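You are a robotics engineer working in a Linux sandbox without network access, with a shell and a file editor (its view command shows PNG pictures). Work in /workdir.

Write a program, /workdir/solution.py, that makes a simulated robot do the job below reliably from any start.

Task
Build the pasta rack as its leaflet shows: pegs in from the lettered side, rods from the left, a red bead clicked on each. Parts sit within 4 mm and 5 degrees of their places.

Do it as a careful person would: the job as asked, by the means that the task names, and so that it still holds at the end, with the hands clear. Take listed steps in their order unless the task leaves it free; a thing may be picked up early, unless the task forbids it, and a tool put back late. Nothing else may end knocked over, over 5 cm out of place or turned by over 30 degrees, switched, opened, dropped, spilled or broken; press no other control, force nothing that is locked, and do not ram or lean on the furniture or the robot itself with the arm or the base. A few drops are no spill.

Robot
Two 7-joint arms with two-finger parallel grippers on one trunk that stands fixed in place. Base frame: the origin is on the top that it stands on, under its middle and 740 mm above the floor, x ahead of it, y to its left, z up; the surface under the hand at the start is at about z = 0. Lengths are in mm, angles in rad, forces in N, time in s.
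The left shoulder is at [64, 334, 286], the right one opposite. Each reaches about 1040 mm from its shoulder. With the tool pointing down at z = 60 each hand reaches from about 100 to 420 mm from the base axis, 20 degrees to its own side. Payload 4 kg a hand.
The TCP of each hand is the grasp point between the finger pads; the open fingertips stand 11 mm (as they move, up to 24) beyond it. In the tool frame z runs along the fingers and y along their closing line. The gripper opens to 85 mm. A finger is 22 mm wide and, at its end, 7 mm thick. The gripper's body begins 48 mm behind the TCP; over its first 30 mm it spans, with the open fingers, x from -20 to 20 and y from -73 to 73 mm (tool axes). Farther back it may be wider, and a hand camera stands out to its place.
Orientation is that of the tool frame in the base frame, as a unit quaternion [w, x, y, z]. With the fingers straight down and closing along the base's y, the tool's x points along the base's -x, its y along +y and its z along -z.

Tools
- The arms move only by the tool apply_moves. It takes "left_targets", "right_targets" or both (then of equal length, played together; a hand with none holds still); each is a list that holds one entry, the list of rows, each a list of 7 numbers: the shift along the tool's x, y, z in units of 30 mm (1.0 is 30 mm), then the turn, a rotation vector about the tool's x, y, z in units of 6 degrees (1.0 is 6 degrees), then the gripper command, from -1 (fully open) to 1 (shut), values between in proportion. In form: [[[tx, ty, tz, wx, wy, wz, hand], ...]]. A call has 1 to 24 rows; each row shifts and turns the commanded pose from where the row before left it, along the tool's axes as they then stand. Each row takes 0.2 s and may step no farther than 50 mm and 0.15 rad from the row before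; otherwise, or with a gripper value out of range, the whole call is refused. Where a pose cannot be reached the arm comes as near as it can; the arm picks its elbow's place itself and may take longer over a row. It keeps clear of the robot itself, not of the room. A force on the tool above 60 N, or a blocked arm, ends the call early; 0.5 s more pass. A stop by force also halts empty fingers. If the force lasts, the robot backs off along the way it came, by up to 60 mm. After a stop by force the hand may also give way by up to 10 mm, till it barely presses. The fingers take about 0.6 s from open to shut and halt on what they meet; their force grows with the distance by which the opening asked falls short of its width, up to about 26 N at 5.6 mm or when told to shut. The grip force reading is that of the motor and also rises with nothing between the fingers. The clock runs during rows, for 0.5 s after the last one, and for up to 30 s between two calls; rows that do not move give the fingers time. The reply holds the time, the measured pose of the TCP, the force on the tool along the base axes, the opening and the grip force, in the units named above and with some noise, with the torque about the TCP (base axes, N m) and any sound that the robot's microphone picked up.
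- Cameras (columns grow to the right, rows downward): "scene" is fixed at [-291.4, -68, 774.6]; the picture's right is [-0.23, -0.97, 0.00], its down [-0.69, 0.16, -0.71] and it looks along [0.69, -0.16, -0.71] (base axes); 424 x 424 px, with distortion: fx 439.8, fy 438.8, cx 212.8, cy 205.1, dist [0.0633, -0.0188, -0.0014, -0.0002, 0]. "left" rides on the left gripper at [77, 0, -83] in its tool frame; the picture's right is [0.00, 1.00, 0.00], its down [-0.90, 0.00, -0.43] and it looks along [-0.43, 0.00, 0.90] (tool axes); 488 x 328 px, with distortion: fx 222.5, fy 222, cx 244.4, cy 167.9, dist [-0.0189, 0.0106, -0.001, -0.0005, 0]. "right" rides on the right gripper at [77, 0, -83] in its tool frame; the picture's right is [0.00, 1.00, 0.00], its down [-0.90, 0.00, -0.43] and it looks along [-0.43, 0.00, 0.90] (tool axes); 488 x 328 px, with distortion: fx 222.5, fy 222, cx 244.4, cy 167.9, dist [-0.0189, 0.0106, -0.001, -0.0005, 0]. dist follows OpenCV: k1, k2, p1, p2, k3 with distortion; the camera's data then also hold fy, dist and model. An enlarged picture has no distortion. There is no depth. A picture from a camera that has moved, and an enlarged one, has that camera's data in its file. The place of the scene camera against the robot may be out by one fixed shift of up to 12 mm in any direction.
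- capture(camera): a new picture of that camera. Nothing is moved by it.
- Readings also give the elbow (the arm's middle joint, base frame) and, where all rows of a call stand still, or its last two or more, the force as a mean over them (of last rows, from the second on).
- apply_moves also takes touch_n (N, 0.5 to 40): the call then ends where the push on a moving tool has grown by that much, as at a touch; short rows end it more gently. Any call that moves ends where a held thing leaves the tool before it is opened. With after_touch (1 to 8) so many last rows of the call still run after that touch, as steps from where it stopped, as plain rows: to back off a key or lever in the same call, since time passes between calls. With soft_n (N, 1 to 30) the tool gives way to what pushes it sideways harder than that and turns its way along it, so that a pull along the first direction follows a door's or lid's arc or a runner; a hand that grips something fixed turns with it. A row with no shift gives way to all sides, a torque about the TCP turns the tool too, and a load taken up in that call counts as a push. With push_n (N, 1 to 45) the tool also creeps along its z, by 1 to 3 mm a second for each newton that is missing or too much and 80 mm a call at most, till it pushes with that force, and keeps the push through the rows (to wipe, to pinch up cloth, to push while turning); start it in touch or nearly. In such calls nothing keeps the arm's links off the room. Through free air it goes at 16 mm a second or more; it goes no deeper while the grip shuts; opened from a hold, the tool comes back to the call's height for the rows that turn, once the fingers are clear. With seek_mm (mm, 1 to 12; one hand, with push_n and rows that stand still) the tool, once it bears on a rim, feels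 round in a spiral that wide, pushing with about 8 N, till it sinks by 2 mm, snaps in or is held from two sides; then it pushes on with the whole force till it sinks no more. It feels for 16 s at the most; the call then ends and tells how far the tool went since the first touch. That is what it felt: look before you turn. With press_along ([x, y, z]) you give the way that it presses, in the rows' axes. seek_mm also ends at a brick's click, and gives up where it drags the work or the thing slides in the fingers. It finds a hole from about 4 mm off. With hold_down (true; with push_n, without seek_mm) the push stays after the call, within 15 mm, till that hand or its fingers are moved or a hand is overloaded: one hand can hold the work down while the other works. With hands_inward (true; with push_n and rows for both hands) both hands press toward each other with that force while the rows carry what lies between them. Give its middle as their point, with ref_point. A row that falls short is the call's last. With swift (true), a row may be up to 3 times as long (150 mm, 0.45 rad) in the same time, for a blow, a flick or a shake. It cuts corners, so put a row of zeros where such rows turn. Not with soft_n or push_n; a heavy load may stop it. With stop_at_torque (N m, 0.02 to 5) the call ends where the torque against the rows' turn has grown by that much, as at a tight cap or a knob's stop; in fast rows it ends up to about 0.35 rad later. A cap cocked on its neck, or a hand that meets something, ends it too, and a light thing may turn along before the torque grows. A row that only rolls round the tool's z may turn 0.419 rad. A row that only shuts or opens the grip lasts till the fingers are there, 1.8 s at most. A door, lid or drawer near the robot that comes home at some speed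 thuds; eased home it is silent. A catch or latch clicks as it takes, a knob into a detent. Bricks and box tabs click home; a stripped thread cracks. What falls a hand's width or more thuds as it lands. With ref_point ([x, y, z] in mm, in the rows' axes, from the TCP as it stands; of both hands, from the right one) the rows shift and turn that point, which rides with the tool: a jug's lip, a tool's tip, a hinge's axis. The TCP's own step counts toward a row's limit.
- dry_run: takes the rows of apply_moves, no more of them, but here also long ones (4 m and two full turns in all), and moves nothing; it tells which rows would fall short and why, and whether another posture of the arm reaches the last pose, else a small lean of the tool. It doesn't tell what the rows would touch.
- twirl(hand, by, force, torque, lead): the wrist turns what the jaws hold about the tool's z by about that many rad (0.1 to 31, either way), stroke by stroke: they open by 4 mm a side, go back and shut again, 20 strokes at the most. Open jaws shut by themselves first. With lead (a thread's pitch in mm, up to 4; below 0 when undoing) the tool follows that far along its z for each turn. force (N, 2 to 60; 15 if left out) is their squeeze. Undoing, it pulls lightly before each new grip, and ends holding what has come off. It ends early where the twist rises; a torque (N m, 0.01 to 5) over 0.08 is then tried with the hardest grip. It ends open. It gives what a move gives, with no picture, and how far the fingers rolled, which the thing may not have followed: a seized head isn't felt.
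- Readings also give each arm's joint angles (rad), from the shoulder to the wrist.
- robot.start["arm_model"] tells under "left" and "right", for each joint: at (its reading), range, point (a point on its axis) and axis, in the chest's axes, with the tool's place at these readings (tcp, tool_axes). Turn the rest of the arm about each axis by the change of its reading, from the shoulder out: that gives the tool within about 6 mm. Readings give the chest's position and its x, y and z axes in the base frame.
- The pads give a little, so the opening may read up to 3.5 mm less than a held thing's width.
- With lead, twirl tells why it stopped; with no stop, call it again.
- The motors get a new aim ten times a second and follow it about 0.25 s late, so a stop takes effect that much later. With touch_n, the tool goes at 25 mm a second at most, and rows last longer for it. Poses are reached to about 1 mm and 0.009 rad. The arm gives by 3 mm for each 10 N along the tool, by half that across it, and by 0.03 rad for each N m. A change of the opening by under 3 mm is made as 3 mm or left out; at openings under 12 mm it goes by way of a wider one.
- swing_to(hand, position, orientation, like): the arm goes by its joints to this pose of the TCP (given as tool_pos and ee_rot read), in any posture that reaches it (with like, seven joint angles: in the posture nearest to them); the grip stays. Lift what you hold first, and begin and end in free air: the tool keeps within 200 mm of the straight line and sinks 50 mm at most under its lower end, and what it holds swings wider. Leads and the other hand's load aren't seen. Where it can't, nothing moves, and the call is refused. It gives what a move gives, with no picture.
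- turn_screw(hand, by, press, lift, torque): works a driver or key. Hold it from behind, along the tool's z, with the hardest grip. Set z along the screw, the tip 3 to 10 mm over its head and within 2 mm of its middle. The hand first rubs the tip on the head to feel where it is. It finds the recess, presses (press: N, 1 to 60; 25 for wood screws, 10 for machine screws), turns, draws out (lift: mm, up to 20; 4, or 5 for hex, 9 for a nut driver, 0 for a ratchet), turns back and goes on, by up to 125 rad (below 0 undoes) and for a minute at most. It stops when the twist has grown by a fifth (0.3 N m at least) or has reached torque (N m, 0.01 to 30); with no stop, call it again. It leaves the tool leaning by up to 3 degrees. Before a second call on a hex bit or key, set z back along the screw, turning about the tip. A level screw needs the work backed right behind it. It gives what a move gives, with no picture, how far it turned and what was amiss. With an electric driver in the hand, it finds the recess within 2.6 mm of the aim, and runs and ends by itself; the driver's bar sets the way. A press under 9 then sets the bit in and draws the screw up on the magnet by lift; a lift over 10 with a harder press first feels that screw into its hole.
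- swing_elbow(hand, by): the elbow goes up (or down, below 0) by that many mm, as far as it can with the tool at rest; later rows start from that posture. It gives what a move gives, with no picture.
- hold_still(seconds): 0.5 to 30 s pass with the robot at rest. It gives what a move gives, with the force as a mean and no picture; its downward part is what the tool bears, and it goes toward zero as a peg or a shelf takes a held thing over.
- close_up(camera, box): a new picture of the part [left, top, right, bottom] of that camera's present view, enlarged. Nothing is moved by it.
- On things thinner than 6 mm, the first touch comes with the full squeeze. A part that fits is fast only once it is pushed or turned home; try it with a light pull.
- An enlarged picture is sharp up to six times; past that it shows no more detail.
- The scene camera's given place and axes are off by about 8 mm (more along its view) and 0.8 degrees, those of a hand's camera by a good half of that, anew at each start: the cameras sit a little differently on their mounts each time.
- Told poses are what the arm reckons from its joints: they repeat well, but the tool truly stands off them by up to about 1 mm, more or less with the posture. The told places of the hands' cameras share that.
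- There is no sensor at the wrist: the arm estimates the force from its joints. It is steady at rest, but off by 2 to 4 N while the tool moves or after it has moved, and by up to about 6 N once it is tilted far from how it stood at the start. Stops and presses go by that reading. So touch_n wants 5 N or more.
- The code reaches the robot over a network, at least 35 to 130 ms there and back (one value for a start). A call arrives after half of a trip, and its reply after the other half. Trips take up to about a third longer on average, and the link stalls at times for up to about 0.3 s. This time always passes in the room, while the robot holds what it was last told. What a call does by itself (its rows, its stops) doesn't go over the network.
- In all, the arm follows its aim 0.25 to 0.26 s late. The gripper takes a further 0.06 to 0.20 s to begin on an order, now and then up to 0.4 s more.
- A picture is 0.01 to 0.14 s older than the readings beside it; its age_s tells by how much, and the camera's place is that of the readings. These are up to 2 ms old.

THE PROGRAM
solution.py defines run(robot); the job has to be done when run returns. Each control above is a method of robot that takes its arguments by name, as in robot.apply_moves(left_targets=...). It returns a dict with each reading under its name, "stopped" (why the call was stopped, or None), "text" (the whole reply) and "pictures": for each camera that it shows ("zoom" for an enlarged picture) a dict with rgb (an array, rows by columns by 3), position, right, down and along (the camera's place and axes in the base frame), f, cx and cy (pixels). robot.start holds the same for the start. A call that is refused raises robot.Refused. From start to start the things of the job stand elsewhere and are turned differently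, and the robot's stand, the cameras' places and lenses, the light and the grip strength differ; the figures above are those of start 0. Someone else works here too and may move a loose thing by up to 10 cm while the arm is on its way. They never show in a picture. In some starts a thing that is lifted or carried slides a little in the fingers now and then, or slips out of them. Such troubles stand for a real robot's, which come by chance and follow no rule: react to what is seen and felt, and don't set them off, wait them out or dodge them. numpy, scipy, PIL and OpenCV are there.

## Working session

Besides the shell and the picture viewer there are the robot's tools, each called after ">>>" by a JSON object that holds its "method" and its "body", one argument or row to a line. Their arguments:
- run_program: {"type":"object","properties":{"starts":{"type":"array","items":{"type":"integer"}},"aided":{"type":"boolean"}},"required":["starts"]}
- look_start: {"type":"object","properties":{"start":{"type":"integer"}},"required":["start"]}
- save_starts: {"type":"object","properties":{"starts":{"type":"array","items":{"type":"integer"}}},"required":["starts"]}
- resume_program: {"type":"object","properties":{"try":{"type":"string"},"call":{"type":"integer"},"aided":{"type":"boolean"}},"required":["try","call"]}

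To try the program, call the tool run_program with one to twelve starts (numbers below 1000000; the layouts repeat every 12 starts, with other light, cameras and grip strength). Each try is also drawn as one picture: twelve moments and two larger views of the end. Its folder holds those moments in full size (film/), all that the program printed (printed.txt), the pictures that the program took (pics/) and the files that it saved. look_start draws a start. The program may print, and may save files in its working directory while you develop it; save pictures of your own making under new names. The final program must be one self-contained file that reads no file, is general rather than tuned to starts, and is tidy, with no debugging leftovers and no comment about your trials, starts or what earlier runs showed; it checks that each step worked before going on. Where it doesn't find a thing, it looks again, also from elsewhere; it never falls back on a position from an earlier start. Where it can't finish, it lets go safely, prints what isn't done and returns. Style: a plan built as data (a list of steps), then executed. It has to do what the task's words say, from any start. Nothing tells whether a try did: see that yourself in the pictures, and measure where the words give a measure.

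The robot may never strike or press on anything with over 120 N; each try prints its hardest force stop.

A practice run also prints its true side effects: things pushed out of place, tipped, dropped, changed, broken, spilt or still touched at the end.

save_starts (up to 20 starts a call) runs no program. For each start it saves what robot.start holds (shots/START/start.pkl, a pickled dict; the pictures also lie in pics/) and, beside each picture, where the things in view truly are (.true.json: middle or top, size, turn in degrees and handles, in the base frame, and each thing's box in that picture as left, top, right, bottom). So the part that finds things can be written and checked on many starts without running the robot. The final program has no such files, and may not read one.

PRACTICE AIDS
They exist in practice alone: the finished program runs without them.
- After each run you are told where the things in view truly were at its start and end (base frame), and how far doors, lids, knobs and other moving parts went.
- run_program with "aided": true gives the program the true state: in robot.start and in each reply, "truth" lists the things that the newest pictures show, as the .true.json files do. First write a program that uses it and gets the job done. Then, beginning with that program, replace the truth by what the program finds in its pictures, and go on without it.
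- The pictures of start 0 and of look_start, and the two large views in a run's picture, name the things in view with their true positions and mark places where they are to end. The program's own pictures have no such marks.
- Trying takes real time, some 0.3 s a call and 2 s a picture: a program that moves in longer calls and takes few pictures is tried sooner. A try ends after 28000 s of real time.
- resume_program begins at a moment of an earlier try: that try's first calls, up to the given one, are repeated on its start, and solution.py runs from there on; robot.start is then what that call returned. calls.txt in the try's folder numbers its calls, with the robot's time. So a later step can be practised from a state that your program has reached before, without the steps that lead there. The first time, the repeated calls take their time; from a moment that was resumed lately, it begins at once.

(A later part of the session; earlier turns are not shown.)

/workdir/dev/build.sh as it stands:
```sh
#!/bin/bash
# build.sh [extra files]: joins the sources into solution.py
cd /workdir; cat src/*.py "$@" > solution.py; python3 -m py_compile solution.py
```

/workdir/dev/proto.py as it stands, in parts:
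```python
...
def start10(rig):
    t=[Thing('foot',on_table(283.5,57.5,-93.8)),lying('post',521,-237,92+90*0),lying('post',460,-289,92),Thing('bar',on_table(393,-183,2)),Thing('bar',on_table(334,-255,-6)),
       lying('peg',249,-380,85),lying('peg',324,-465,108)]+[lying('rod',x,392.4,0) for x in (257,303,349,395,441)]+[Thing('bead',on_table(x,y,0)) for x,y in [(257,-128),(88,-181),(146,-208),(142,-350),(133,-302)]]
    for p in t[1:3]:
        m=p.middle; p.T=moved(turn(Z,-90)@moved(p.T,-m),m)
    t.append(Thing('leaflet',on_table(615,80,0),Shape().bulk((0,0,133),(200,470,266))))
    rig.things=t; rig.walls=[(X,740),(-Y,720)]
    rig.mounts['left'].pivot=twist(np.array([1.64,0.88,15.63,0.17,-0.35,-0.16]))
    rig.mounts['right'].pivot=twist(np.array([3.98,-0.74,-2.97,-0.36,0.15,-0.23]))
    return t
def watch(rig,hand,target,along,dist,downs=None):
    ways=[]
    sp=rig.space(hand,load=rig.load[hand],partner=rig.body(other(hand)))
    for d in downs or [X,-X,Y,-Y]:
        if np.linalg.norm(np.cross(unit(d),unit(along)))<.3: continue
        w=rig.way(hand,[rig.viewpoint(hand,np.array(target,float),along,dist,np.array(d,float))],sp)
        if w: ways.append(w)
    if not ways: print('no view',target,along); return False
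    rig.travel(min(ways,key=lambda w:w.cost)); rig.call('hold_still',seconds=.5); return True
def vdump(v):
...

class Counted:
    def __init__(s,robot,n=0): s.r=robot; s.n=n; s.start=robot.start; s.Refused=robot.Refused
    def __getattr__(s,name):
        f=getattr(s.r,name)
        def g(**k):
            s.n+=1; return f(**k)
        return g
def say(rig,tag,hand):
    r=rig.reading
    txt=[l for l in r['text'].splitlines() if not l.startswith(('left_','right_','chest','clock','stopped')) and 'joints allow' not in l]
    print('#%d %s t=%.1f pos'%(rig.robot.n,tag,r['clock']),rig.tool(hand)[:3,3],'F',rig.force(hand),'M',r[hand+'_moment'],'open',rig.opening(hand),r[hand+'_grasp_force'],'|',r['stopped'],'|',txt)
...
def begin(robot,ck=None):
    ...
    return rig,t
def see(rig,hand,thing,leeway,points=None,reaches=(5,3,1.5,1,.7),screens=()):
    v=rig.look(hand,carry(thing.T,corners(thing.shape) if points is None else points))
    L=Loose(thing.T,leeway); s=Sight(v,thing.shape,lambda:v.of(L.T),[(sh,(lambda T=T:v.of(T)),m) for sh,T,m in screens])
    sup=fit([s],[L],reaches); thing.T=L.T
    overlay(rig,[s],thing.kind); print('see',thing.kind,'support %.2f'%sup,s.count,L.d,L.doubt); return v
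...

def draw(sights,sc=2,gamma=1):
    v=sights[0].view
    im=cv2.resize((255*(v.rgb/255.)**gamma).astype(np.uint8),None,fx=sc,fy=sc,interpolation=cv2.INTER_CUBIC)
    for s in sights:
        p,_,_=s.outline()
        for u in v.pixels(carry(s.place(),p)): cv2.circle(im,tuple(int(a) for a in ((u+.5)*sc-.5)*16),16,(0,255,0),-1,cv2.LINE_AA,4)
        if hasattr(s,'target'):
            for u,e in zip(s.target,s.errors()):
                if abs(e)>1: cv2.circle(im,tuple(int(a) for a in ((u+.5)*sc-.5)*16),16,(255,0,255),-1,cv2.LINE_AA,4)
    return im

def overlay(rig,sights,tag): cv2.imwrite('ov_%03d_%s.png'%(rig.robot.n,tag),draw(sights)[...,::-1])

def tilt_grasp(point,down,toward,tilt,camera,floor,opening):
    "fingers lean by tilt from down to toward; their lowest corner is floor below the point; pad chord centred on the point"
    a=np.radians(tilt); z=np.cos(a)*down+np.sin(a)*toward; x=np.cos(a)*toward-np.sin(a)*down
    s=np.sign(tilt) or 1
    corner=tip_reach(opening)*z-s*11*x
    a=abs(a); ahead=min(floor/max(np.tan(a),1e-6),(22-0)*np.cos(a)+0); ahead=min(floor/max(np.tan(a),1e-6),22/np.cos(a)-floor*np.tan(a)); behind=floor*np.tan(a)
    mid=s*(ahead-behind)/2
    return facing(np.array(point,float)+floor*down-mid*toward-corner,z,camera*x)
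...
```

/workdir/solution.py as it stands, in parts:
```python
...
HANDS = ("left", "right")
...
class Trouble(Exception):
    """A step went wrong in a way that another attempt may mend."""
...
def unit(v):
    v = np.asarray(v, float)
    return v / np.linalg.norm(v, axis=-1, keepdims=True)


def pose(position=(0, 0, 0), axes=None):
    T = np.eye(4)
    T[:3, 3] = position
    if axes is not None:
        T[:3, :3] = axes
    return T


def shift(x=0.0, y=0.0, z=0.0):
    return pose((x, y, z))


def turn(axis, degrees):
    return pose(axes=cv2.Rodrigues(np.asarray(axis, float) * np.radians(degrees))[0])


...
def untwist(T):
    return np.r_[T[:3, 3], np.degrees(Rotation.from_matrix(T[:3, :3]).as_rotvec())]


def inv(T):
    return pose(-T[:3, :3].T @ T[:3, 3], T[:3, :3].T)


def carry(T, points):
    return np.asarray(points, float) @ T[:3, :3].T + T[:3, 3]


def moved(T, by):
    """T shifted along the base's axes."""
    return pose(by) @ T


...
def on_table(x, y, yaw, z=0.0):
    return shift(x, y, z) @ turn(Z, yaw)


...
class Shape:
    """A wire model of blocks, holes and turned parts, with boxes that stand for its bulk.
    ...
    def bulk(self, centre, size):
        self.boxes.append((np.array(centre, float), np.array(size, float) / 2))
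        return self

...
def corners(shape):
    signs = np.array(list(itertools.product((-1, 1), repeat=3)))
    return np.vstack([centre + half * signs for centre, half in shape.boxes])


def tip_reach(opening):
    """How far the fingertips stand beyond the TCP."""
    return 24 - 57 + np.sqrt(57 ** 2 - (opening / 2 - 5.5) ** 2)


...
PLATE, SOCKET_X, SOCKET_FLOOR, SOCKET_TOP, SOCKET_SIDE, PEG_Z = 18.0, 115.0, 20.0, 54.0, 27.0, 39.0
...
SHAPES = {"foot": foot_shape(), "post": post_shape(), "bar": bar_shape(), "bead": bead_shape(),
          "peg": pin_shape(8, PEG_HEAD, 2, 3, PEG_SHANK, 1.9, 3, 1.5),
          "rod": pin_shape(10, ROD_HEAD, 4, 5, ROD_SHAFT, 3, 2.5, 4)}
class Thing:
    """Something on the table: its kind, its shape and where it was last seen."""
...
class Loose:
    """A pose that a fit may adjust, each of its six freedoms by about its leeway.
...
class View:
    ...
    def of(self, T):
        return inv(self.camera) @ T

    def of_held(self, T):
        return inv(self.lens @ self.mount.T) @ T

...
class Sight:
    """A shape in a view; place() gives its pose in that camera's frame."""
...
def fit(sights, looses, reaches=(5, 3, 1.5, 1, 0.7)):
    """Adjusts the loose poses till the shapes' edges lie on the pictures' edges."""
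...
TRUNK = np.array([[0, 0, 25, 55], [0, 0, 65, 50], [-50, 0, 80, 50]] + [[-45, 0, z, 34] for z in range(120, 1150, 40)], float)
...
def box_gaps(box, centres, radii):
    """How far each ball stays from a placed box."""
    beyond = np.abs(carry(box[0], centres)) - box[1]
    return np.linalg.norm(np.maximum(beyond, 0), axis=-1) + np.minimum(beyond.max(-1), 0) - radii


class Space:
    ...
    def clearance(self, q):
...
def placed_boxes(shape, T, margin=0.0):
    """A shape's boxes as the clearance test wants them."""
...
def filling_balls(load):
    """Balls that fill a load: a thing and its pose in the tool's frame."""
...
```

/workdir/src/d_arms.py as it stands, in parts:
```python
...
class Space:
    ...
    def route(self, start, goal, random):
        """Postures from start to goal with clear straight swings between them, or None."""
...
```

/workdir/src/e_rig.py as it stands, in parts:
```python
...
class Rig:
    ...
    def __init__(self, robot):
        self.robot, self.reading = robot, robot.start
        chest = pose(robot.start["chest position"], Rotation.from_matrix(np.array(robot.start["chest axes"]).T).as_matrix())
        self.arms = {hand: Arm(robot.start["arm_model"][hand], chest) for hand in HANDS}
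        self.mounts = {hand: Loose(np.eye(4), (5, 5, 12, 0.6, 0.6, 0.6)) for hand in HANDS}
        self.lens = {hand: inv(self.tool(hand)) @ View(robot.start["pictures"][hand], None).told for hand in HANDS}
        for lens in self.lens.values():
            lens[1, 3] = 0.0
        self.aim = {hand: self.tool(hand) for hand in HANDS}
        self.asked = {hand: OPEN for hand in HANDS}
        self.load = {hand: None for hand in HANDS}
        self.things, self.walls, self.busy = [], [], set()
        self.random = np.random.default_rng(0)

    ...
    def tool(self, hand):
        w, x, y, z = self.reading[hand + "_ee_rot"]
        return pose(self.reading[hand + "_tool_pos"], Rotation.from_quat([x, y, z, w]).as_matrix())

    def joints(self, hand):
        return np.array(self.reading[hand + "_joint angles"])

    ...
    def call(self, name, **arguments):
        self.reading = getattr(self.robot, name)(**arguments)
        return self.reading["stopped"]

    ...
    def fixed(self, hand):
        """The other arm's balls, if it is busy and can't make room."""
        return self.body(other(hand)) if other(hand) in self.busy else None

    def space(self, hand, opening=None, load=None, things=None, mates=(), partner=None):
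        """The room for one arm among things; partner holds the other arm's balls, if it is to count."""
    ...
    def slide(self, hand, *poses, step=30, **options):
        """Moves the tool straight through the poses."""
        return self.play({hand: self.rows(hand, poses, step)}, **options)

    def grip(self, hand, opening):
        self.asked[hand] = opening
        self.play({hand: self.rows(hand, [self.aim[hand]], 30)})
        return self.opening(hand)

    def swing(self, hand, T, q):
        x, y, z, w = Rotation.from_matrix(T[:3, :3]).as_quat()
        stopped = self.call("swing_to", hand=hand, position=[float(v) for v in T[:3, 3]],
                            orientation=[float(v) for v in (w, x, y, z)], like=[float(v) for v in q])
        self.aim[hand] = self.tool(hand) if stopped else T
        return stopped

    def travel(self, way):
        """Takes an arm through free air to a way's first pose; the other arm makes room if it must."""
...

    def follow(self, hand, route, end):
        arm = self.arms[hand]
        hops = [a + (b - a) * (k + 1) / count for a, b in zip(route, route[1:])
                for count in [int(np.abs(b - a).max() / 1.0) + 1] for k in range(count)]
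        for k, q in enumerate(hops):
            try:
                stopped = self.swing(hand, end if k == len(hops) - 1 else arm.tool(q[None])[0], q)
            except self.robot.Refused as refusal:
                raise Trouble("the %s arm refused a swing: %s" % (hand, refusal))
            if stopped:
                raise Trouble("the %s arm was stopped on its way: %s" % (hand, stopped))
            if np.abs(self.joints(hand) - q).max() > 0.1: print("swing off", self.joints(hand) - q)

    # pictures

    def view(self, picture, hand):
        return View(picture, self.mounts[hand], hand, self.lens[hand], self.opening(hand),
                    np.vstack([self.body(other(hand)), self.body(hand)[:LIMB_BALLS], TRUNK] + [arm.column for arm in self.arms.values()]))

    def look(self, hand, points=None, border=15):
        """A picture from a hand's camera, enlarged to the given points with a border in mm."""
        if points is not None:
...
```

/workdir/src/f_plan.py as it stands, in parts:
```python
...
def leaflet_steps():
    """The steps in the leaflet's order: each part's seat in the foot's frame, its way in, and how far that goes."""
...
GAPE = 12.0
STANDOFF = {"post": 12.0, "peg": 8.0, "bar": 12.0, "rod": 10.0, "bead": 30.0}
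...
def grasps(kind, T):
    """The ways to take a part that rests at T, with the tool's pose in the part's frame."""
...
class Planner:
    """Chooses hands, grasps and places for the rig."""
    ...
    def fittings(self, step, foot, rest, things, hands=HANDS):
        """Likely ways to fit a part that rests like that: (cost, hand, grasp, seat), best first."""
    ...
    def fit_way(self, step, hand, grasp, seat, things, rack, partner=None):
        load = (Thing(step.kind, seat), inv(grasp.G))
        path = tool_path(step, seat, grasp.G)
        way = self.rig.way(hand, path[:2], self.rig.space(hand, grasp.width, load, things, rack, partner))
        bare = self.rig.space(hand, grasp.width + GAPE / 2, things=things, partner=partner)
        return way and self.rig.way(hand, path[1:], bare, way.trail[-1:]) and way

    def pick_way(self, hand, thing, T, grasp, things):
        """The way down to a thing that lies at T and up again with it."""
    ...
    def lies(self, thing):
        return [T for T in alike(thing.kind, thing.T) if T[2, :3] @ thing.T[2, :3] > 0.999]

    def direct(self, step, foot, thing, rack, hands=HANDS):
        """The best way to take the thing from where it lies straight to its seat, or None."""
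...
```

```bash
cd /workdir; cat >> src/f_plan.py <<'EOF'

    def picks(self, thing, count=6):
        """For each hand, some of the plainest ways to pick a thing up: (cost, way, pose, grasp)."""
        found = []
        for hand in HANDS:
            if hand in self.rig.busy:
                continue
            options = [(self.rig.arms[hand].stretch(T @ grasp.G) + grasp.tilt / 40 + grasp.cost, T, grasp)
                       for grasp in grasps(thing.kind, thing.T) for T in self.lies(thing)[::3]]
            ways = ((cost, self.pick_way(hand, thing, T, grasp, self.rig.things), T, grasp)
                    for cost, T, grasp in sorted(options, key=lambda option: option[0]))
            found += itertools.islice(((cost + way.cost / 2, way, T, grasp) for cost, way, T, grasp in ways if way), count)
        return sorted(found, key=lambda entry: entry[0])

    def gaps(self, thing, poses, things):
        """How far the thing, at each pose, would be from the things, the robot's stands and the table's edges."""
        balls = filling_balls((thing, pose()))
        centres, radii = balls[:, :3] @ poses[:, :3, :3].transpose(0, 2, 1) + poses[:, None, :3, 3], balls[:, 3]
        gaps = [box_gaps(box, centres, radii) for t in things if t is not thing for box in placed_boxes(t.shape, t.T)]
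        gaps += [np.linalg.norm(centres[..., :2] - ball[:2], axis=-1) - ball[3] - radii - 15
                 for ball in (TRUNK[0], TRUNK[2], *(arm.column[0] for arm in self.rig.arms.values()))]
        gaps += [offset - centres @ normal - radii - 25 for normal, offset in self.rig.walls + self.rig.edges]
        return np.min(gaps, axis=0).min(1)

    def put_way(self, hand, thing, T, grasp):
        at, others = T @ grasp.G, [t for t in self.rig.things if t is not thing]
        partner = self.rig.fixed(hand)
        way = self.rig.way(hand, [moved(at, 70 * Z), at], self.rig.space(hand, grasp.width + GAPE, things=others, partner=partner))
        laden = self.rig.space(hand, grasp.width, (thing, inv(grasp.G)), others, partner=partner)
        return way if way and laden.clearance(way.trail[:1])[0] > 0 else None

    def spots(self, thing, T, keep_clear):
        """Free places on the table for a thing that rests as it does at T, and a cost for each."""
        rest = moved(T, -Thing(thing.kind, T).middle * (1, 1, 0))
        rest[2, 3] -= carry(rest, corners(thing.shape))[:, 2].min()
        poses = np.array([on_table(x, y, yaw) @ rest for x in range(60, 760, 45) for y in range(-720, 721, 45)
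                          for yaw in range(0, 360, 30)])
        poses = poses[np.minimum(*(arm.stretch(pose() + 0 * poses[:1] + poses @ inv(rest) @ turn(X, 180)) for arm in self.rig.arms.values())) < 3]
        gaps = self.gaps(thing, poses, self.rig.things + keep_clear)
        return poses[gaps > 25], np.maximum(70 - gaps[gaps > 25], 0) / 45

    def detour(self, thing, keep_clear, finals=None, suits=lambda T: True, picks=None):
        """A way to set the thing down where it suits: (pick, its pose, grasp, new pose), or None.

        finals lists the (hand, grasp) by which it should be easy to take from there.
        """
        options = []
        for cost, pick, T, grasp in self.picks(thing) if picks is None else picks:
            poses, costs = self.spots(thing, T, keep_clear)
            stretch = self.rig.arms[pick.hand].stretch(poses @ grasp.G)
            onward = np.min([self.rig.arms[hand].stretch(poses @ final.G) for hand, final in finals], 0) if finals else 0 * stretch
            costs = cost + costs + 2 * stretch + 2 * onward + np.linalg.norm(poses[:, :3, 3] - T[:3, 3], axis=1) / 500
            costs += 0.3 * (1 - (poses[:, :3, :3] * T[:3, :3]).sum((1, 2)) / 3) + self.rig.random.random(len(poses)) * 0.3
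            good = np.nonzero((stretch < 1) & (onward < 1))[0]
            options += [(costs[k], pick, T, grasp, poses[k]) for k in good[np.argsort(costs[good])[:25]]]
        for cost, pick, T, grasp, spot in sorted(options, key=lambda option: option[0])[:80]:
            if self.put_way(pick.hand, thing, spot, grasp) and suits(spot):
                return pick, T, grasp, spot
        return None

    def staging(self, step, foot, thing, rack, keep_clear, hands=HANDS):
        """A detour after which the thing can go straight to its seat."""
        others = [t for t in self.rig.things if t is not thing]
        finals = {(hand, id(grasp)): (hand, grasp) for _, hand, grasp, _ in self.fittings(step, foot, thing.T, others, hands)[::-1]}

        def suits(T):
            was, thing.T = thing.T, T
            found = self.direct(step, foot, thing, rack, hands)
            thing.T = was
            return found

        return self.detour(thing, keep_clear, list(finals.values()), suits) if finals else None


def site(foot):
    """The room on the table that the work on the rack needs."""
    shape = Shape().bulk((0, 0, 30), (310, 140, 60))
    for x in (-SOCKET_X, SOCKET_X):
        shape.bulk((x, -95, 30), (70, 90, 60))
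    return Thing("site", foot, shape)
EOF
python3 - <<'EOF'
s=open('/workdir/src/f_plan.py').read()
s=s.replace("""        poses = poses[np.minimum(*(arm.stretch(pose() + 0 * poses[:1] + poses @ inv(rest) @ turn(X, 180)) for arm in self.rig.arms.values())) < 3]
""","")
open('/workdir/src/f_plan.py','w').write(s)
s=open('/workdir/src/e_rig.py').read()
s=s.replace("self.things, self.walls, self.busy = [], [], set()","self.things, self.walls, self.edges, self.busy = [], [], [], set()")
open('/workdir/src/e_rig.py','w').write(s)
s=open('/workdir/dev/proto.py').read()
s=s[:s.index("def see(rig")]+s[s.index("def draw"):s.index("def tilt_grasp")]
s=s.replace("rig.walls=[(X,740),(-Y,720)]","rig.walls=[(X,740),(-Y,720)]; rig.edges=[(-X,55),(Y,750)]")
s=s.replace("    rig.things=t;","    t.append(Thing('rest',on_table(349,401,0),Shape().bulk((0,0,7),(220,174,14))))\n    rig.things=t;")
open('/workdir/dev/proto.py','w').write(s)
EOF
cat > src/h_work.py <<'EOF'


# ------------------------------------------------------------------ handling the parts

ON_TABLE = (4, 4, 0.3, 0.2, 0.2, 3)
IN_HAND = (1.5, 0.5, 1.5, 0.5, 3, 0.5)


class Worker:
    """Takes, measures, sets down and fits parts."""

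    def __init__(self, rig):
        self.rig, self.planner = rig, Planner(rig)
        self.pinch = {}

    def screens(self, view, thing):
        """What may stand between a camera and a thing."""
        held = {entry[0]: (hand, entry[1]) for hand, entry in self.rig.load.items() if entry}
        screens = []
        for t in self.rig.things:
            T = self.rig.tool(held[t][0]) @ held[t][1] if t in held else t.T
            if t is not thing and np.linalg.norm(T[:3, 3] - thing.T[:3, 3]) < 450 and t.kind in SHAPES:
                screens.append((t.shape, lambda T=T: view.of(T), 1.5 if t in held else -0.3))
        return screens

    def measure(self, view, thing, leeway=ON_TABLE, pivot=None, reaches=(6, 4, 2.5, 1.5, 1, 0.7)):
        """Refines where a thing is from a picture, and tells how well its edges fitted."""
        loose = Loose(thing.T, leeway, pose(thing.middle) if pivot is None else pivot)
        sight = Sight(view, thing.shape, lambda: view.of(loose.T), self.screens(view, thing))
        support = fit([sight], [loose], reaches)
        note("measure", thing.kind, sight, loose)
        if support > 0.5:
            thing.T = loose.T
        return support

    def measure_held(self, hand, view, reaches=(5, 3, 2, 1.5, 1, 0.7)):
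        thing, H = self.rig.load[hand]
        loose = Loose(H, IN_HAND, self.pinch[hand])
        sight = Sight(view, thing.shape, lambda: view.of_held(loose.T))
        support = fit([sight], [loose], reaches)
        note("held", thing.kind, sight, loose)
        if support > 0.5:
            self.rig.load[hand] = thing, loose.T
        return support

    def trimmed(self, view, T):
        """The aim that brings the tool, as its camera reckons it, to T."""
        return T @ inv(view.tool) @ self.rig.aim[view.hand]

    def take(self, thing, way, T, grasp):
        rig, hand = self.rig, way.hand
        thing.T = T
        rig.grip(hand, grasp.width + GAPE)
        rig.travel(way)
        rig.call("hold_still", seconds=0.5)
        view = rig.look(hand, carry(thing.T, corners(thing.shape)))
        if self.measure(view, thing) < 0.5:
            raise Trouble("the %s is not where it was" % thing.kind)
        at = self.trimmed(view, thing.T @ grasp.G)
        back = unit(way.poses[0][:3, 3] - way.poses[1][:3, 3])
        rig.slide(hand, moved(at, 45 * back), step=20)
        if rig.slide(hand, at, step=5, touch_n=12):
            rig.slide(hand, moved(at, 60 * back))
            raise Trouble("the fingers met something on their way to the %s" % thing.kind)
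        held = inv(thing.T @ grasp.G @ inv(at) @ rig.aim[hand]) @ thing.T
        rig.grip(hand, 0)
        note("grip", rig, hand)
        rig.load[hand], self.pinch[hand] = (thing, held), shift(z=tip_reach(grasp.width) - 9)
        rig.slide(hand, moved(at, 12 * Z), step=6)
        rig.slide(hand, moved(at, 70 * Z), step=15)
        note("lifted", rig, hand)
        self.measure_held(hand, rig.look(hand, carry(rig.tool(hand) @ held, corners(thing.shape))))

    def release(self, hand, opening, back):
        rig = self.rig
        thing, H = rig.load[hand]
        thing.T = rig.tool(hand) @ H
        rig.grip(hand, opening)
        rig.load[hand] = None
        rig.slide(hand, moved(rig.aim[hand], back), step=12)

    def put(self, hand, spot, grasp):
        rig = self.rig
        thing, H = rig.load[hand]
        way = self.planner.put_way(hand, thing, spot, grasp._replace(G=inv(H)))
        if not way:
            raise Trouble("no way to set the %s down" % thing.kind)
        rig.travel(way)
        rig.slide(hand, moved(way.poses[1], 10 * Z), step=15)
        rig.slide(hand, moved(way.poses[1], -0.5 * Z), step=2.5, touch_n=8)
        note("put", rig, hand)
        self.release(hand, grasp.width + GAPE, 70 * Z)
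        thing.T = spot
        self.measure(rig.look(hand, carry(thing.T, corners(thing.shape))), thing)
EOF
cat > dev/notes.py <<'EOF'

RIG=[None]
def note(tag,a,b,c=None):
    rig=RIG[0]
    if isinstance(b,Sight):
        if rig: overlay(rig,[b],tag+'_'+a)
        print('#%d %s %s sup %.2f n %d'%(rig.robot.n if rig else 0,tag,a,b.support,b.count),c.d,c.doubt)
    else: say(a,tag,b)
def save(rig,tag,W=None,**more):
    st=dict(start=rig.robot.start,things=[(t.kind,t.T) for t in rig.things],aim=rig.aim,asked=rig.asked,pinch=W and W.pinch,
            load={h:l and (rig.things.index(l[0]),l[1]) for h,l in rig.load.items()},n=rig.robot.n,more=more,reading={k:v for k,v in rig.reading.items() if k!='pictures'})
    pickle.dump(st,open('ck_%s.pkl'%tag,'wb')); print('CHECKPOINT',tag,rig.robot.n)
def begin2(robot,ck=None):
    rig,t=begin(robot,ck); RIG[0]=rig; W=Worker(rig); more={}
    if ck:
        st=pickle.load(open(ck,'rb')); W.pinch=st.get('pinch') or {}; more=st['more']
    return rig,t,W,more
def fetch(W,step,thing,rack,hands=HANDS):
    rig=W.rig; foot=rack[0]; P=W.planner
    d=P.direct(step,foot.T,thing,rack,hands)
    if not d:
        pick,T,grasp,spot=P.staging(step,foot.T,thing,rack,[site(foot.T)],hands); print('staging',pick.hand,grasp.tilt,untwist(spot))
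        W.take(thing,pick,T,grasp); W.put(pick.hand,spot,grasp)
        d=P.direct(step,foot.T,thing,rack,hands)
    _,pick,T,grasp,seat=d; print('direct',step.name,pick.hand,grasp.tilt,grasp.G[:3,3],untwist(inv(foot.T@step.seat)@seat))
    W.take(thing,pick,T,grasp)
    return pick.hand,grasp,inv(foot.T)@seat
def approach(W,step,hand,grasp,rel,rack):
    rig=W.rig; g=grasp._replace(G=inv(rig.load[hand][1]))
    way=W.planner.fit_way(step,hand,g,rack[0].T@rel,rig.things,rack,rig.fixed(hand)); rig.travel(way)
EOF
cat > dev/x5.py <<'EOF'
def in_foot(W,step,thing,rack):
    rig=W.rig; foot=rack[0]; hand,grasp,rel=fetch(W,step,thing,rack); approach(W,step,hand,grasp,rel,rack)
    way=lambda: foot.T[:3,:3]@step.way
    goal=lambda h: moved(foot.T@rel,-(step.depth+h)*way())@inv(rig.load[hand][1])
    rig.slide(hand,goal(STANDOFF[step.kind]),step=10)
    sx=step.seat[0,3]; pts=[(sx+a,b,c) for a in (-30,30) for b in (-50,35) for c in (18,80)]
    v=rig.look(hand,carry(foot.T,pts)); W.measure(v,foot,(2,2,.2,.1,.1,1)); W.measure_held(hand,v)
    T=W.trimmed(v,goal(3)); rig.slide(hand,T,step=5)
    if step.kind=='post': rig.slide(hand,moved(T,42*way()),step=3,touch_n=10); say(rig,'in',hand)
    else:
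        save(rig,step.name.replace(' ',''),W,rel=rel,hand=hand)
        for d in (10,25,45,58):
            rig.slide(hand,moved(T,d*way()),step=3,touch_n=7); say(rig,'in %d'%d,hand)
            v=rig.look(hand,carry(foot.T,pts)); W.measure(v,foot,(2,2,.2,.1,.1,1))
    print('in foot',untwist(inv(foot.T@rel)@rig.look(hand).tool@rig.load[hand][1]))
    W.release(hand,grasp.width+GAPE/2,-45*rig.aim[hand][:3,2]); rig.look(hand,carry(foot.T,pts)); thing.T=foot.T@rel; rack.append(thing)
def run(robot):
    rig,t,W,_=begin2(robot); foot=t[0]; S=leaflet_steps(); rack=[foot]
    for st,th in zip(S[:4],(t[1],t[2],t[5],t[6])):
        in_foot(W,st,th,rack); save(rig,'done'+st.name.replace(' ',''),W)
EOF
dev/build.sh dev/proto.py dev/notes.py dev/x5.py; cat > /tmp/t.py <<'EOF'
exec(open('/workdir/solution.py').read())
class R: start=pickle.load(open('/workdir/shots/10/start.pkl','rb')); Refused=Exception
rig,t=begin(R); foot=t[0]; P=Planner(rig); rack=[foot]; S=leaflet_steps()
for k in (0,1): t[1+k].T=foot.T@S[k].seat; rack.append(t[1+k])
for st,th in zip(S[2:4],t[5:7]):
    t0=time.time(); print([(round(c,1),h,g.tilt,g.G[2,0]>0) for c,h,g,s in P.fittings(st,foot.T,th.T,rig.things)][:20])
    r=P.staging(st,foot.T,th,rack,[site(foot.T)]); print(time.time()-t0, r and (r[0].hand,r[2].tilt,untwist(r[3])))
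EOF
python3 /tmp/t.py
```

```text
[(np.float64(1.0), 'right', 27, np.False_), (np.float64(1.0), 'right', 27, np.True_), (np.float64(1.0), 'right', 27, np.False_), (np.float64(1.1), 'right', 15, np.False_), (np.float64(1.1), 'right', 27, np.True_), (np.float64(1.1), 'right', 27, np.False_), (np.float64(1.2), 'right', 15, np.False_), (np.float64(1.3), 'right', 38, np.True_), (np.float64(1.3), 'right', 38, np.False_), (np.float64(1.3), 'right', 38, np.True_), (np.float64(1.3), 'right', 38, np.False_), (np.float64(1.4), 'left', 15, np.True_), (np.float64(1.4), 'left', 15, np.False_), (np.float64(1.4), 'left', 27, np.True_), (np.float64(1.4), 'left', 27, np.False_), (np.float64(1.4), 'right', 38, np.True_), (np.float64(1.4), 'right', 38, np.False_), (np.float64(1.4), 'left', 27, np.True_), (np.float64(1.4), 'left', 27, np.False_), (np.float64(1.4), 'right', 15, np.False_)]
2.101649522781372 ('right', 38, array([ 458.66, -436.41,    8.  ,   87.26,  -55.59,   87.26]))
[(np.float64(1.0), 'left', 27, np.True_), (np.float64(1.0), 'left', 27, np.False_), (np.float64(1.0), 'left', 15, np.False_), (np.float64(1.1), 'right', 27, np.True_), (np.float64(1.1), 'right', 27, np.False_), (np.float64(1.1), 'left', 27, np.False_), (np.float64(1.1), 'right', 15, np.False_), (np.float64(1.1), 'right', 27, np.True_), (np.float64(1.1), 'right', 27, np.False_), (np.float64(1.1), 'left', 27, np.True_), (np.float64(1.1), 'left', 27, np.False_), (np.float64(1.1), 'right', 15, np.True_), (np.float64(1.1), 'right', 15, np.False_), (np.float64(1.2), 'left', 15, np.True_), (np.float64(1.2), 'left', 15, np.False_), (np.float64(1.3), 'left', 38, np.True_), (np.float64(1.3), 'left', 38, np.False_), (np.float64(1.4), 'right', 27, np.True_), (np.float64(1.4), 'right', 27, np.False_), (np.float64(1.4), 'right',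 38, np.True_)]
2.1002354621887207 ('right', 27, array([ 325.36, -480.73,    8.  ,   82.32,  -59.81,   82.32]))
```

>>> {"method": "run_program", "body": {
  "starts": [10]
}}

```text
start 10: the program crashed; ended at 22 s after 14 calls; force stops 0; side effects: pr post0 is still touched; picture: runs/013_start10/film.png
truly, at the start (base frame, mm): rack foot middle [283.0, 58.0, 27.0], turned -94.0 degrees; rack post middle [521.0, -237.0, 9.0], turned 92.0 degrees; cross bar middle [393.0, -183.0, 22.0], turned 2.0 degrees; locking peg middle [249.0, -380.0, 8.0], turned -95.0 degrees; rack post middle [460.0, -289.0, 9.0], turned 92.0 degrees; cross bar middle [334.0, -255.0, 22.0], turned -6.0 degrees; locking peg middle [324.0, -465.0, 8.0], turned -72.0 degrees; drying rod middle [257.0, 393.0, 19.0], turned 0.0 degrees; drying rod middle [303.0, 392.0, 19.0], turned 0.0 degrees; drying rod middle [349.0, 392.0, 19.0], turned 0.0 degrees; drying rod middle [395.0, 392.0, 19.0], turned 0.0 degrees; drying rod middle [441.0, 392.0, 19.0], turned 0.0 degrees; end bead middle [257.0, -128.0, 11.0], turned -57.0 degrees; end bead middle [88.0, -181.0, 11.0], turned -26.0 degrees; end bead middle [146.0, -208.0, 11.0], turned -114.0 degrees; end bead middle [142.0, -350.0, 11.0], turned -123.0 degrees
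truly, at the end (base frame, mm): rack foot middle [283.0, 58.0, 27.0], turned -94.0 degrees; rack post middle [621.0, -182.0, 437.0], turned -5.0 degrees; cross bar middle [393.0, -183.0, 22.0], turned 2.0 degrees; locking peg middle [249.0, -380.0, 8.0], turned -95.0 degrees; rack post middle [460.0, -289.0, 9.0], turned 92.0 degrees; cross bar middle [334.0, -255.0, 22.0], turned -6.0 degrees; locking peg middle [324.0, -465.0, 8.0], turned -72.0 degrees; drying rod middle [257.0, 393.0, 19.0], turned 0.0 degrees; drying rod middle [303.0, 392.0, 19.0], turned 0.0 degrees; drying rod middle [349.0, 392.0, 19.0], turned 0.0 degrees; drying rod middle [395.0, 392.0, 19.0], turned 0.0 degrees; drying rod middle [441.0, 392.0, 19.0], turned 0.0 degrees; end bead middle [257.0, -128.0, 11.0], turned -57.0 degrees; end bead middle [88.0, -181.0, 11.0], turned -26.0 degrees; end bead middle [146.0, -208.0, 11.0], turned -114.0 degrees; end bead middle [142.0, -350.0, 11.0], turned -123.0 degrees
#7 grip t=11.2 pos [ 522.7 -259.8   24.6] F [ 0.6  0.8 -2.3] M [0.3, 0.15, -0.04] open 30.0 45.0 | None | []
#9 lifted t=13.8 pos [ 522.4 -260.1   95.6] F [ 0.1 -0.3 -4.2] M [0.43, 0.15, -0.16] open 30.0 45.0 | None | []
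#10 held post sup 1.00 n 84 [-0.03 -0.06 -0.17  0.16  0.09 -0.15] [1.38 0.3  1.29 0.38 0.85 0.4 ]
Traceback (most recent call last):
  File "solution.py", line 912, in follow
    stopped = self.swing(hand, end if k == len(hops) - 1 else arm.tool(q[None])[0], q)
  File "solution.py", line 867, in swing
    stopped = self.call("swing_to", hand=hand, position=[float(v) for v in T[:3, 3]],
  File "solution.py", line 792, in call
    self.reading = getattr(self.robot, name)(**arguments)
                   ~~~~~~~~~~~~~~~~~~~~~~~~~^^^^^^^^^^^^^
  File "solution.py", line 1317, in g
    s.n+=1; return f(**k)
                   ~^^^^^
Refused: it found no way there; nothing moved

During handling of the above exception, another exception occurred:

Traceback (most recent call last):
  File "solution.py", line 1399, in run
    in_foot(W,st,th,rack); save(rig,'done'+st.name.replace(' ',''),W)
    ~~~~~~~^^^^^^^^^^^^^^
  File "solution.py", line 1381, in in_foot
    rig=W.rig; foot=rack[0]; hand,grasp,rel=fetch(W,step,thing,rack); approach(W,step,hand,grasp,rel,rack)
                                                                      ~~~~~~~~^^^^^^^^^^^^^^^^^^^^^^^^^^^^
  File "solution.py", line 1379, in approach
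    way=W.planner.fit_way(step,hand,g,rack[0].T@rel,rig.things,rack,rig.fixed(hand)); rig.travel(way)
                                                                                      ~~~~~~~~~~^^^^^
  File "solution.py", line 883, in travel
    return self.follow(hand, route, way.poses[0])
           ~~~~~~~~~~~^^^^^^^^^^^^^^^^^^^^^^^^^^^
  File "solution.py", line 914, in follow
    raise Trouble("the %s arm refused a swing: %s" % (hand, refusal))
<run_path>.Trouble: the right arm refused a swing: it found no way there; nothing moved
```

```bash
cd /workdir; cat > dev/p.sh <<'EOF'
#!/bin/bash
# p.sh [run] : printed text of a run, shortened
d=${1:+$(ls -d /workdir/runs/$1*)}; d=${d:-$(ls -d /workdir/runs/* | tail -1)}
sed -e 's/the force on the tool changed by as much as was asked.*got/TOUCH/; s/stopped in row/row/; s/ (\(right\|left\) hand)//; s/  */ /g' $d/printed.txt | cut -c1-${W:-170}
EOF
chmod +x dev/p.sh; dev/p.sh
```

```text
direct left post right 48 [ 16.7 0. 139.15] [0. 0. 0. 0. 0. 0.]
#4 measure post sup 1.00 n 154 [ 0.87 -0.1 0.02 -0. 0. -0.13] [0.15 0.97 0.3 0.2 0.2 0.14]
#7 grip t=11.2 pos [ 522.7 -259.8 24.6] F [ 0.6 0.8 -2.3] M [0.3, 0.15, -0.04] open 30.0 45.0 | None | []
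#9 lifted t=13.8 pos [ 522.4 -260.1 95.6] F [ 0.1 -0.3 -4.2] M [0.43, 0.15, -0.16] open 30.0 45.0 | None | []
#10 held post sup 1.00 n 84 [-0.03 -0.06 -0.17 0.16 0.09 -0.15] [1.38 0.3 1.29 0.38 0.85 0.4 ]
Traceback (most recent call last):
 File "solution.py", line 912, in follow
 stopped = self.swing(hand, end if k == len(hops) - 1 else arm.tool(q[None])[0], q)
 File "solution.py", line 867, in swing
 stopped = self.call("swing_to", hand=hand, position=[float(v) for v in T[:3, 3]],
 File "solution.py", line 792, in call
 self.reading = getattr(self.robot, name)(**arguments)
 ~~~~~~~~~~~~~~~~~~~~~~~~~^^^^^^^^^^^^^
 File "solution.py", line 1317, in g
 s.n+=1; return f(**k)
 ~^^^^^
Refused: it found no way there; nothing moved

During handling of the above exception, another exception occurred:

Traceback (most recent call last):
 File "solution.py", line 1399, in run
 in_foot(W,st,th,rack); save(rig,'done'+st.name.replace(' ',''),W)
 ~~~~~~~^^^^^^^^^^^^^^
 File "solution.py", line 1381, in in_foot
 rig=W.rig; foot=rack[0]; hand,grasp,rel=fetch(W,step,thing,rack); approach(W,step,hand,grasp,rel,rack)
 ~~~~~~~~^^^^^^^^^^^^^^^^^^^^^^^^^^^^
 File "solution.py", line 1379, in approach
 way=W.planner.fit_way(step,hand,g,rack[0].T@rel,rig.things,rack,rig.fixed(hand)); rig.travel(way)
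 ~~~~~~~~~~^^^^^
 File "solution.py", line 883, in travel
 return self.follow(hand, route, way.poses[0])
 ~~~~~~~~~~~^^^^^^^^^^^^^^^^^^^^^^^^^^^
 File "solution.py", line 914, in follow
 raise Trouble("the %s arm refused a swing: %s" % (hand, refusal))
<run_path>.Trouble: the right arm refused a swing: it found no way there; nothing moved
```

```bash
cd /workdir; df -h /workdir | tail -1; python3 - <<'EOF'
s=open('dev/proto.py').read()
old=s[s.index("class Counted:"):s.index("def say(")]
new='''def packed(r):
    r=dict(r)
    if r.get('pictures'): r['pictures']={k:dict(p,rgb=cv2.imencode('.png',np.asarray(p['rgb']),[cv2.IMWRITE_PNG_COMPRESSION,1])[1].tobytes()) for k,p in r['pictures'].items()}
    return r
def unpacked(r):
    if isinstance(r,dict) and r.get('pictures'): r['pictures']={k:dict(p,rgb=cv2.imdecode(np.frombuffer(p['rgb'],np.uint8),1)) for k,p in r['pictures'].items()}
    return r
class Counted:
    def __init__(s,robot,n=0):
        s.r=robot; s.n=n; s.start=robot.start; s.Refused=robot.Refused; s.f=None
        if not hasattr(robot,'offline'): s.f=open('tape.pkl','wb'); pickle.dump(packed(robot.start),s.f)
    def __getattr__(s,name):
        f=getattr(s.r,name)
        def g(**k):
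            s.n+=1
            try: r=f(**k)
            except s.Refused as e:
                if s.f: pickle.dump((name,k,str(e)),s.f); s.f.flush()
                raise
            if s.f: pickle.dump((name,k,packed(r)),s.f); s.f.flush()
            return r
        return g
class Tape:
    offline=True
    class Refused(Exception): pass
    def __init__(s,run):
        import glob
        s.f=open(glob.glob('/workdir/runs/%s*/tape.pkl'%run)[0],'rb'); s.start=unpacked(pickle.load(s.f))
    def __getattr__(s,name):
        def g(**k):
            n,kk,r=pickle.load(s.f); assert n==name,(n,name)
            if isinstance(r,str): raise s.Refused(r)
            return unpacked(r)
        return g
'''
open('dev/proto.py','w').write(s.replace(old,new))
s=open('src/e_rig.py').read()
old=s[s.index("    def follow(self"):s.index("    # pictures")]
new='''    def follow(self, hand, route, end):
        """Swings along a route in hops short enough to keep to it, and in shorter ones where those are refused."""
        arm = self.arms[hand]
        hops = [a + (b - a) * (k + 1) / count for a, b in zip(route, route[1:])
                for count in [int(np.abs(b - a).max() / 1.1) + 1] for k in range(count)]
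        while hops:
            q = hops[0]
            try:
                stopped = self.swing(hand, end if len(hops) == 1 else arm.tool(q[None])[0], q)
            except self.robot.Refused as refusal:
                note("refused", self, hand, q)
                if np.abs(q - self.joints(hand)).max() < 0.15:
                    raise Trouble("the %s arm refused a swing: %s" % (hand, refusal))
                hops.insert(0, (q + self.joints(hand)) / 2)
                continue
            if stopped:
                raise Trouble("the %s arm was stopped on its way: %s" % (hand, stopped))
            if np.abs(self.joints(hand) - q).max() > 0.1: note("astray", self, hand, q)
            hops.pop(0)

'''
open('src/e_rig.py','w').write(s.replace(old,new))
s=open('dev/notes.py').read()
s=s.replace("    else: say(a,tag,b)","    elif c is not None: print('#%d'%a.robot.n,tag,b,a.joints(b),'->',c,a.tool(b)[:3,3],a.arms[b].tool(c[None])[0,:3,3])\n    else: say(a,tag,b)")
open('dev/notes.py','w').write(s)
EOF
dev/build.sh dev/proto.py dev/notes.py dev/x5.py
```

```text
/dev/vda        252G  1.5G   80G   2% /
```

>>> {"method": "run_program", "body": {
  "starts": [10]
}}

```text
start 10: the program ran to its end; ended at 231 s after 151 calls; force stops 0; side effects: none; picture: runs/014_start10/film.png
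truly, at the start (base frame, mm): rack foot middle [283.0, 58.0, 27.0], turned -94.0 degrees; rack post middle [521.0, -237.0, 9.0], turned 92.0 degrees; cross bar middle [393.0, -183.0, 22.0], turned 2.0 degrees; locking peg middle [249.0, -380.0, 8.0], turned -95.0 degrees; rack post middle [460.0, -289.0, 9.0], turned 92.0 degrees; cross bar middle [334.0, -255.0, 22.0], turned -6.0 degrees; locking peg middle [324.0, -465.0, 8.0], turned -72.0 degrees; drying rod middle [257.0, 393.0, 19.0], turned 0.0 degrees; drying rod middle [303.0, 392.0, 19.0], turned 0.0 degrees; drying rod middle [349.0, 392.0, 19.0], turned 0.0 degrees; drying rod middle [395.0, 392.0, 19.0], turned 0.0 degrees; drying rod middle [441.0, 392.0, 19.0], turned 0.0 degrees; end bead middle [257.0, -128.0, 11.0], turned -57.0 degrees; end bead middle [88.0, -181.0, 11.0], turned -26.0 degrees; end bead middle [146.0, -208.0, 11.0], turned -114.0 degrees; end bead middle [142.0, -350.0, 11.0], turned -123.0 degrees
truly, at the end (base frame, mm): rack foot middle [283.0, 58.0, 27.0], turned -94.0 degrees; rack post middle [291.0, 173.0, 135.0], turned 86.0 degrees; cross bar middle [393.0, -183.0, 22.0], turned 2.0 degrees; rack post middle [276.0, -57.0, 135.0], turned -94.0 degrees; cross bar middle [334.0, -255.0, 22.0], turned -6.0 degrees; locking peg middle [263.0, -56.0, 39.0], turned -94.0 degrees; drying rod middle [257.0, 393.0, 19.0], turned 0.0 degrees; drying rod middle [303.0, 392.0, 19.0], turned 0.0 degrees; drying rod middle [349.0, 392.0, 19.0], turned 0.0 degrees; drying rod middle [395.0, 392.0, 19.0], turned 0.0 degrees; drying rod middle [441.0, 392.0, 19.0], turned 0.0 degrees; end bead middle [257.0, -128.0, 11.0], turned -57.0 degrees; end bead middle [88.0, -181.0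, 11.0], turned -26.0 degrees; end bead middle [146.0, -208.0, 11.0], turned -114.0 degrees; end bead middle [133.0, -302.0, 11.0], turned 43.0 degrees; end bead middle [142.0, -350.0, 11.0], turned -123.0 degrees
-0.   -0.   -0.    0.02] [0.86 0.56 0.2  0.1  0.1  0.49]
in foot [ 0.11  1.16 -4.13  1.01 -0.76  0.25]
CHECKPOINT doneleftpeg 100
staging right 27 [ 409.96 -506.15    8.    -98.86  -44.01  -98.86]
#106 measure peg sup 0.97 n 171 [ 1.14 -0.77 -0.1   0.01 -0.04 -0.05] [0.31 0.14 0.28 0.2  0.19 0.25]
#109 grip t=173.8 pos [ 301.9 -472.8   27.2] F [ 1.7 -0.2 -0.7] M [-0.03, 0.27, 0.08] open 15.6 44.9 | None | []
#111 lifted t=176.5 pos [ 301.9 -472.4   97.7] F [ 1.3  0.1 -1.3] M [-0.12, 0.15, 0.0] open 15.6 44.8 | None | []
#112 held peg sup 0.98 n 136 [-0.87  0.05 -0.26 -0.18 -0.25 -0.34] [0.62 0.22 0.82 0.46 0.89 0.31]
#115 put t=182.0 pos [ 404.8 -511.9   27.2] F [ 1.6 -0.2  0. ] M [-0.01, 0.2, -0.06] open 15.6 45.0 | None | []
#118 measure peg sup 0.96 n 172 [ 1.12  0.54 -0.15  0.04 -0.04  0.07] [0.2  0.21 0.28 0.2  0.2  0.27]
direct right peg right 15 [ 20.16   0.   -22.4 ] [  0.   0.   0.   0.   0. -40.]
#123 measure peg sup 0.88 n 163 [-0.12 -0.05 -0.02  0.   -0.   -0.09] [0.16 0.17 0.29 0.2  0.2  0.28]
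#126 grip t=198.1 pos [ 394.8 -521.7   27. ] F [ 0.2 -0.2 -0.8] M [0.05, 0.16, -0.06] open 15.6 44.8 | None | []
#128 lifted t=200.6 pos [ 395.  -522.    97.7] F [-1.5 -0.3 -1.3] M [0.01, -0.1, -0.17] open 15.6 44.7 | None | []
#129 held peg sup 0.98 n 136 [ 0.21  0.21 -0.19 -0.08 -0.08  0.22] [0.52 0.24 0.83 0.48 1.42 0.31]
#138 measure foot sup 0.85 n 116 [-1.26 -0.03 -0.01  0.01 -0.01  0.2 ] [0.66 0.34 0.19 0.1  0.1  0.35]
#138 held peg sup 1.00 n 86 [ 0.2  -0.02  0.16  0.01 -0.21 -0.03] [0.8  0.27 1.44 0.48 2.34 0.32]
CHECKPOINT rightpeg 139
#140 in 10 t=221.6 pos [178.8 -37.2  53.6] F [-1.3 -1.9  0.2] M [0.03, -0.02, 0.05] open 15.6 45.1 | None | []
#141 measure foot sup 0.84 n 93 [-0.23  0.11 -0.02  0.01 -0.01  0.18] [0.7  0.29 0.19 0.1  0.1  0.37]
#142 in 25 t=223.7 pos [193.1 -38.6  53.1] F [-0.3 -1.4  0.1] M [0.03, 0.01, 0.03] open 15.6 44.4 | None | []
#143 measure foot sup 0.90 n 89 [ 0.04  0.48 -0.02  0.01 -0.    0.02] [0.63 0.27 0.19 0.1  0.1  0.35]
#144 in 45 t=225.9 pos [213.9 -40.   53.5] F [ 0.1 -1.8  0.8] M [0.13, 0.0, -0.05] open 15.6 44.7 | None | []
#145 measure foot sup 0.99 n 104 [ 0.14 -0.23 -0.04  0.01 -0.   -0.09] [0.98 0.29 0.19 0.09 0.1  0.49]
#146 in 58 t=227.8 pos [226.2 -40.6  53.5] F [-2.4 -1.1  0.8] M [0.16, 0.11, -0.16] open 15.6 44.6 | None | []
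#147 measure foot sup 0.99 n 111 [ 0.33 -0.16 -0.01 -0.   -0.01 -0.07] [0.95 0.3  0.19 0.09 0.1  0.48]
in foot [-0.69 -0.02  0.22  0.04 -0.09 -0.28]
CHECKPOINT donerightpeg 151
```

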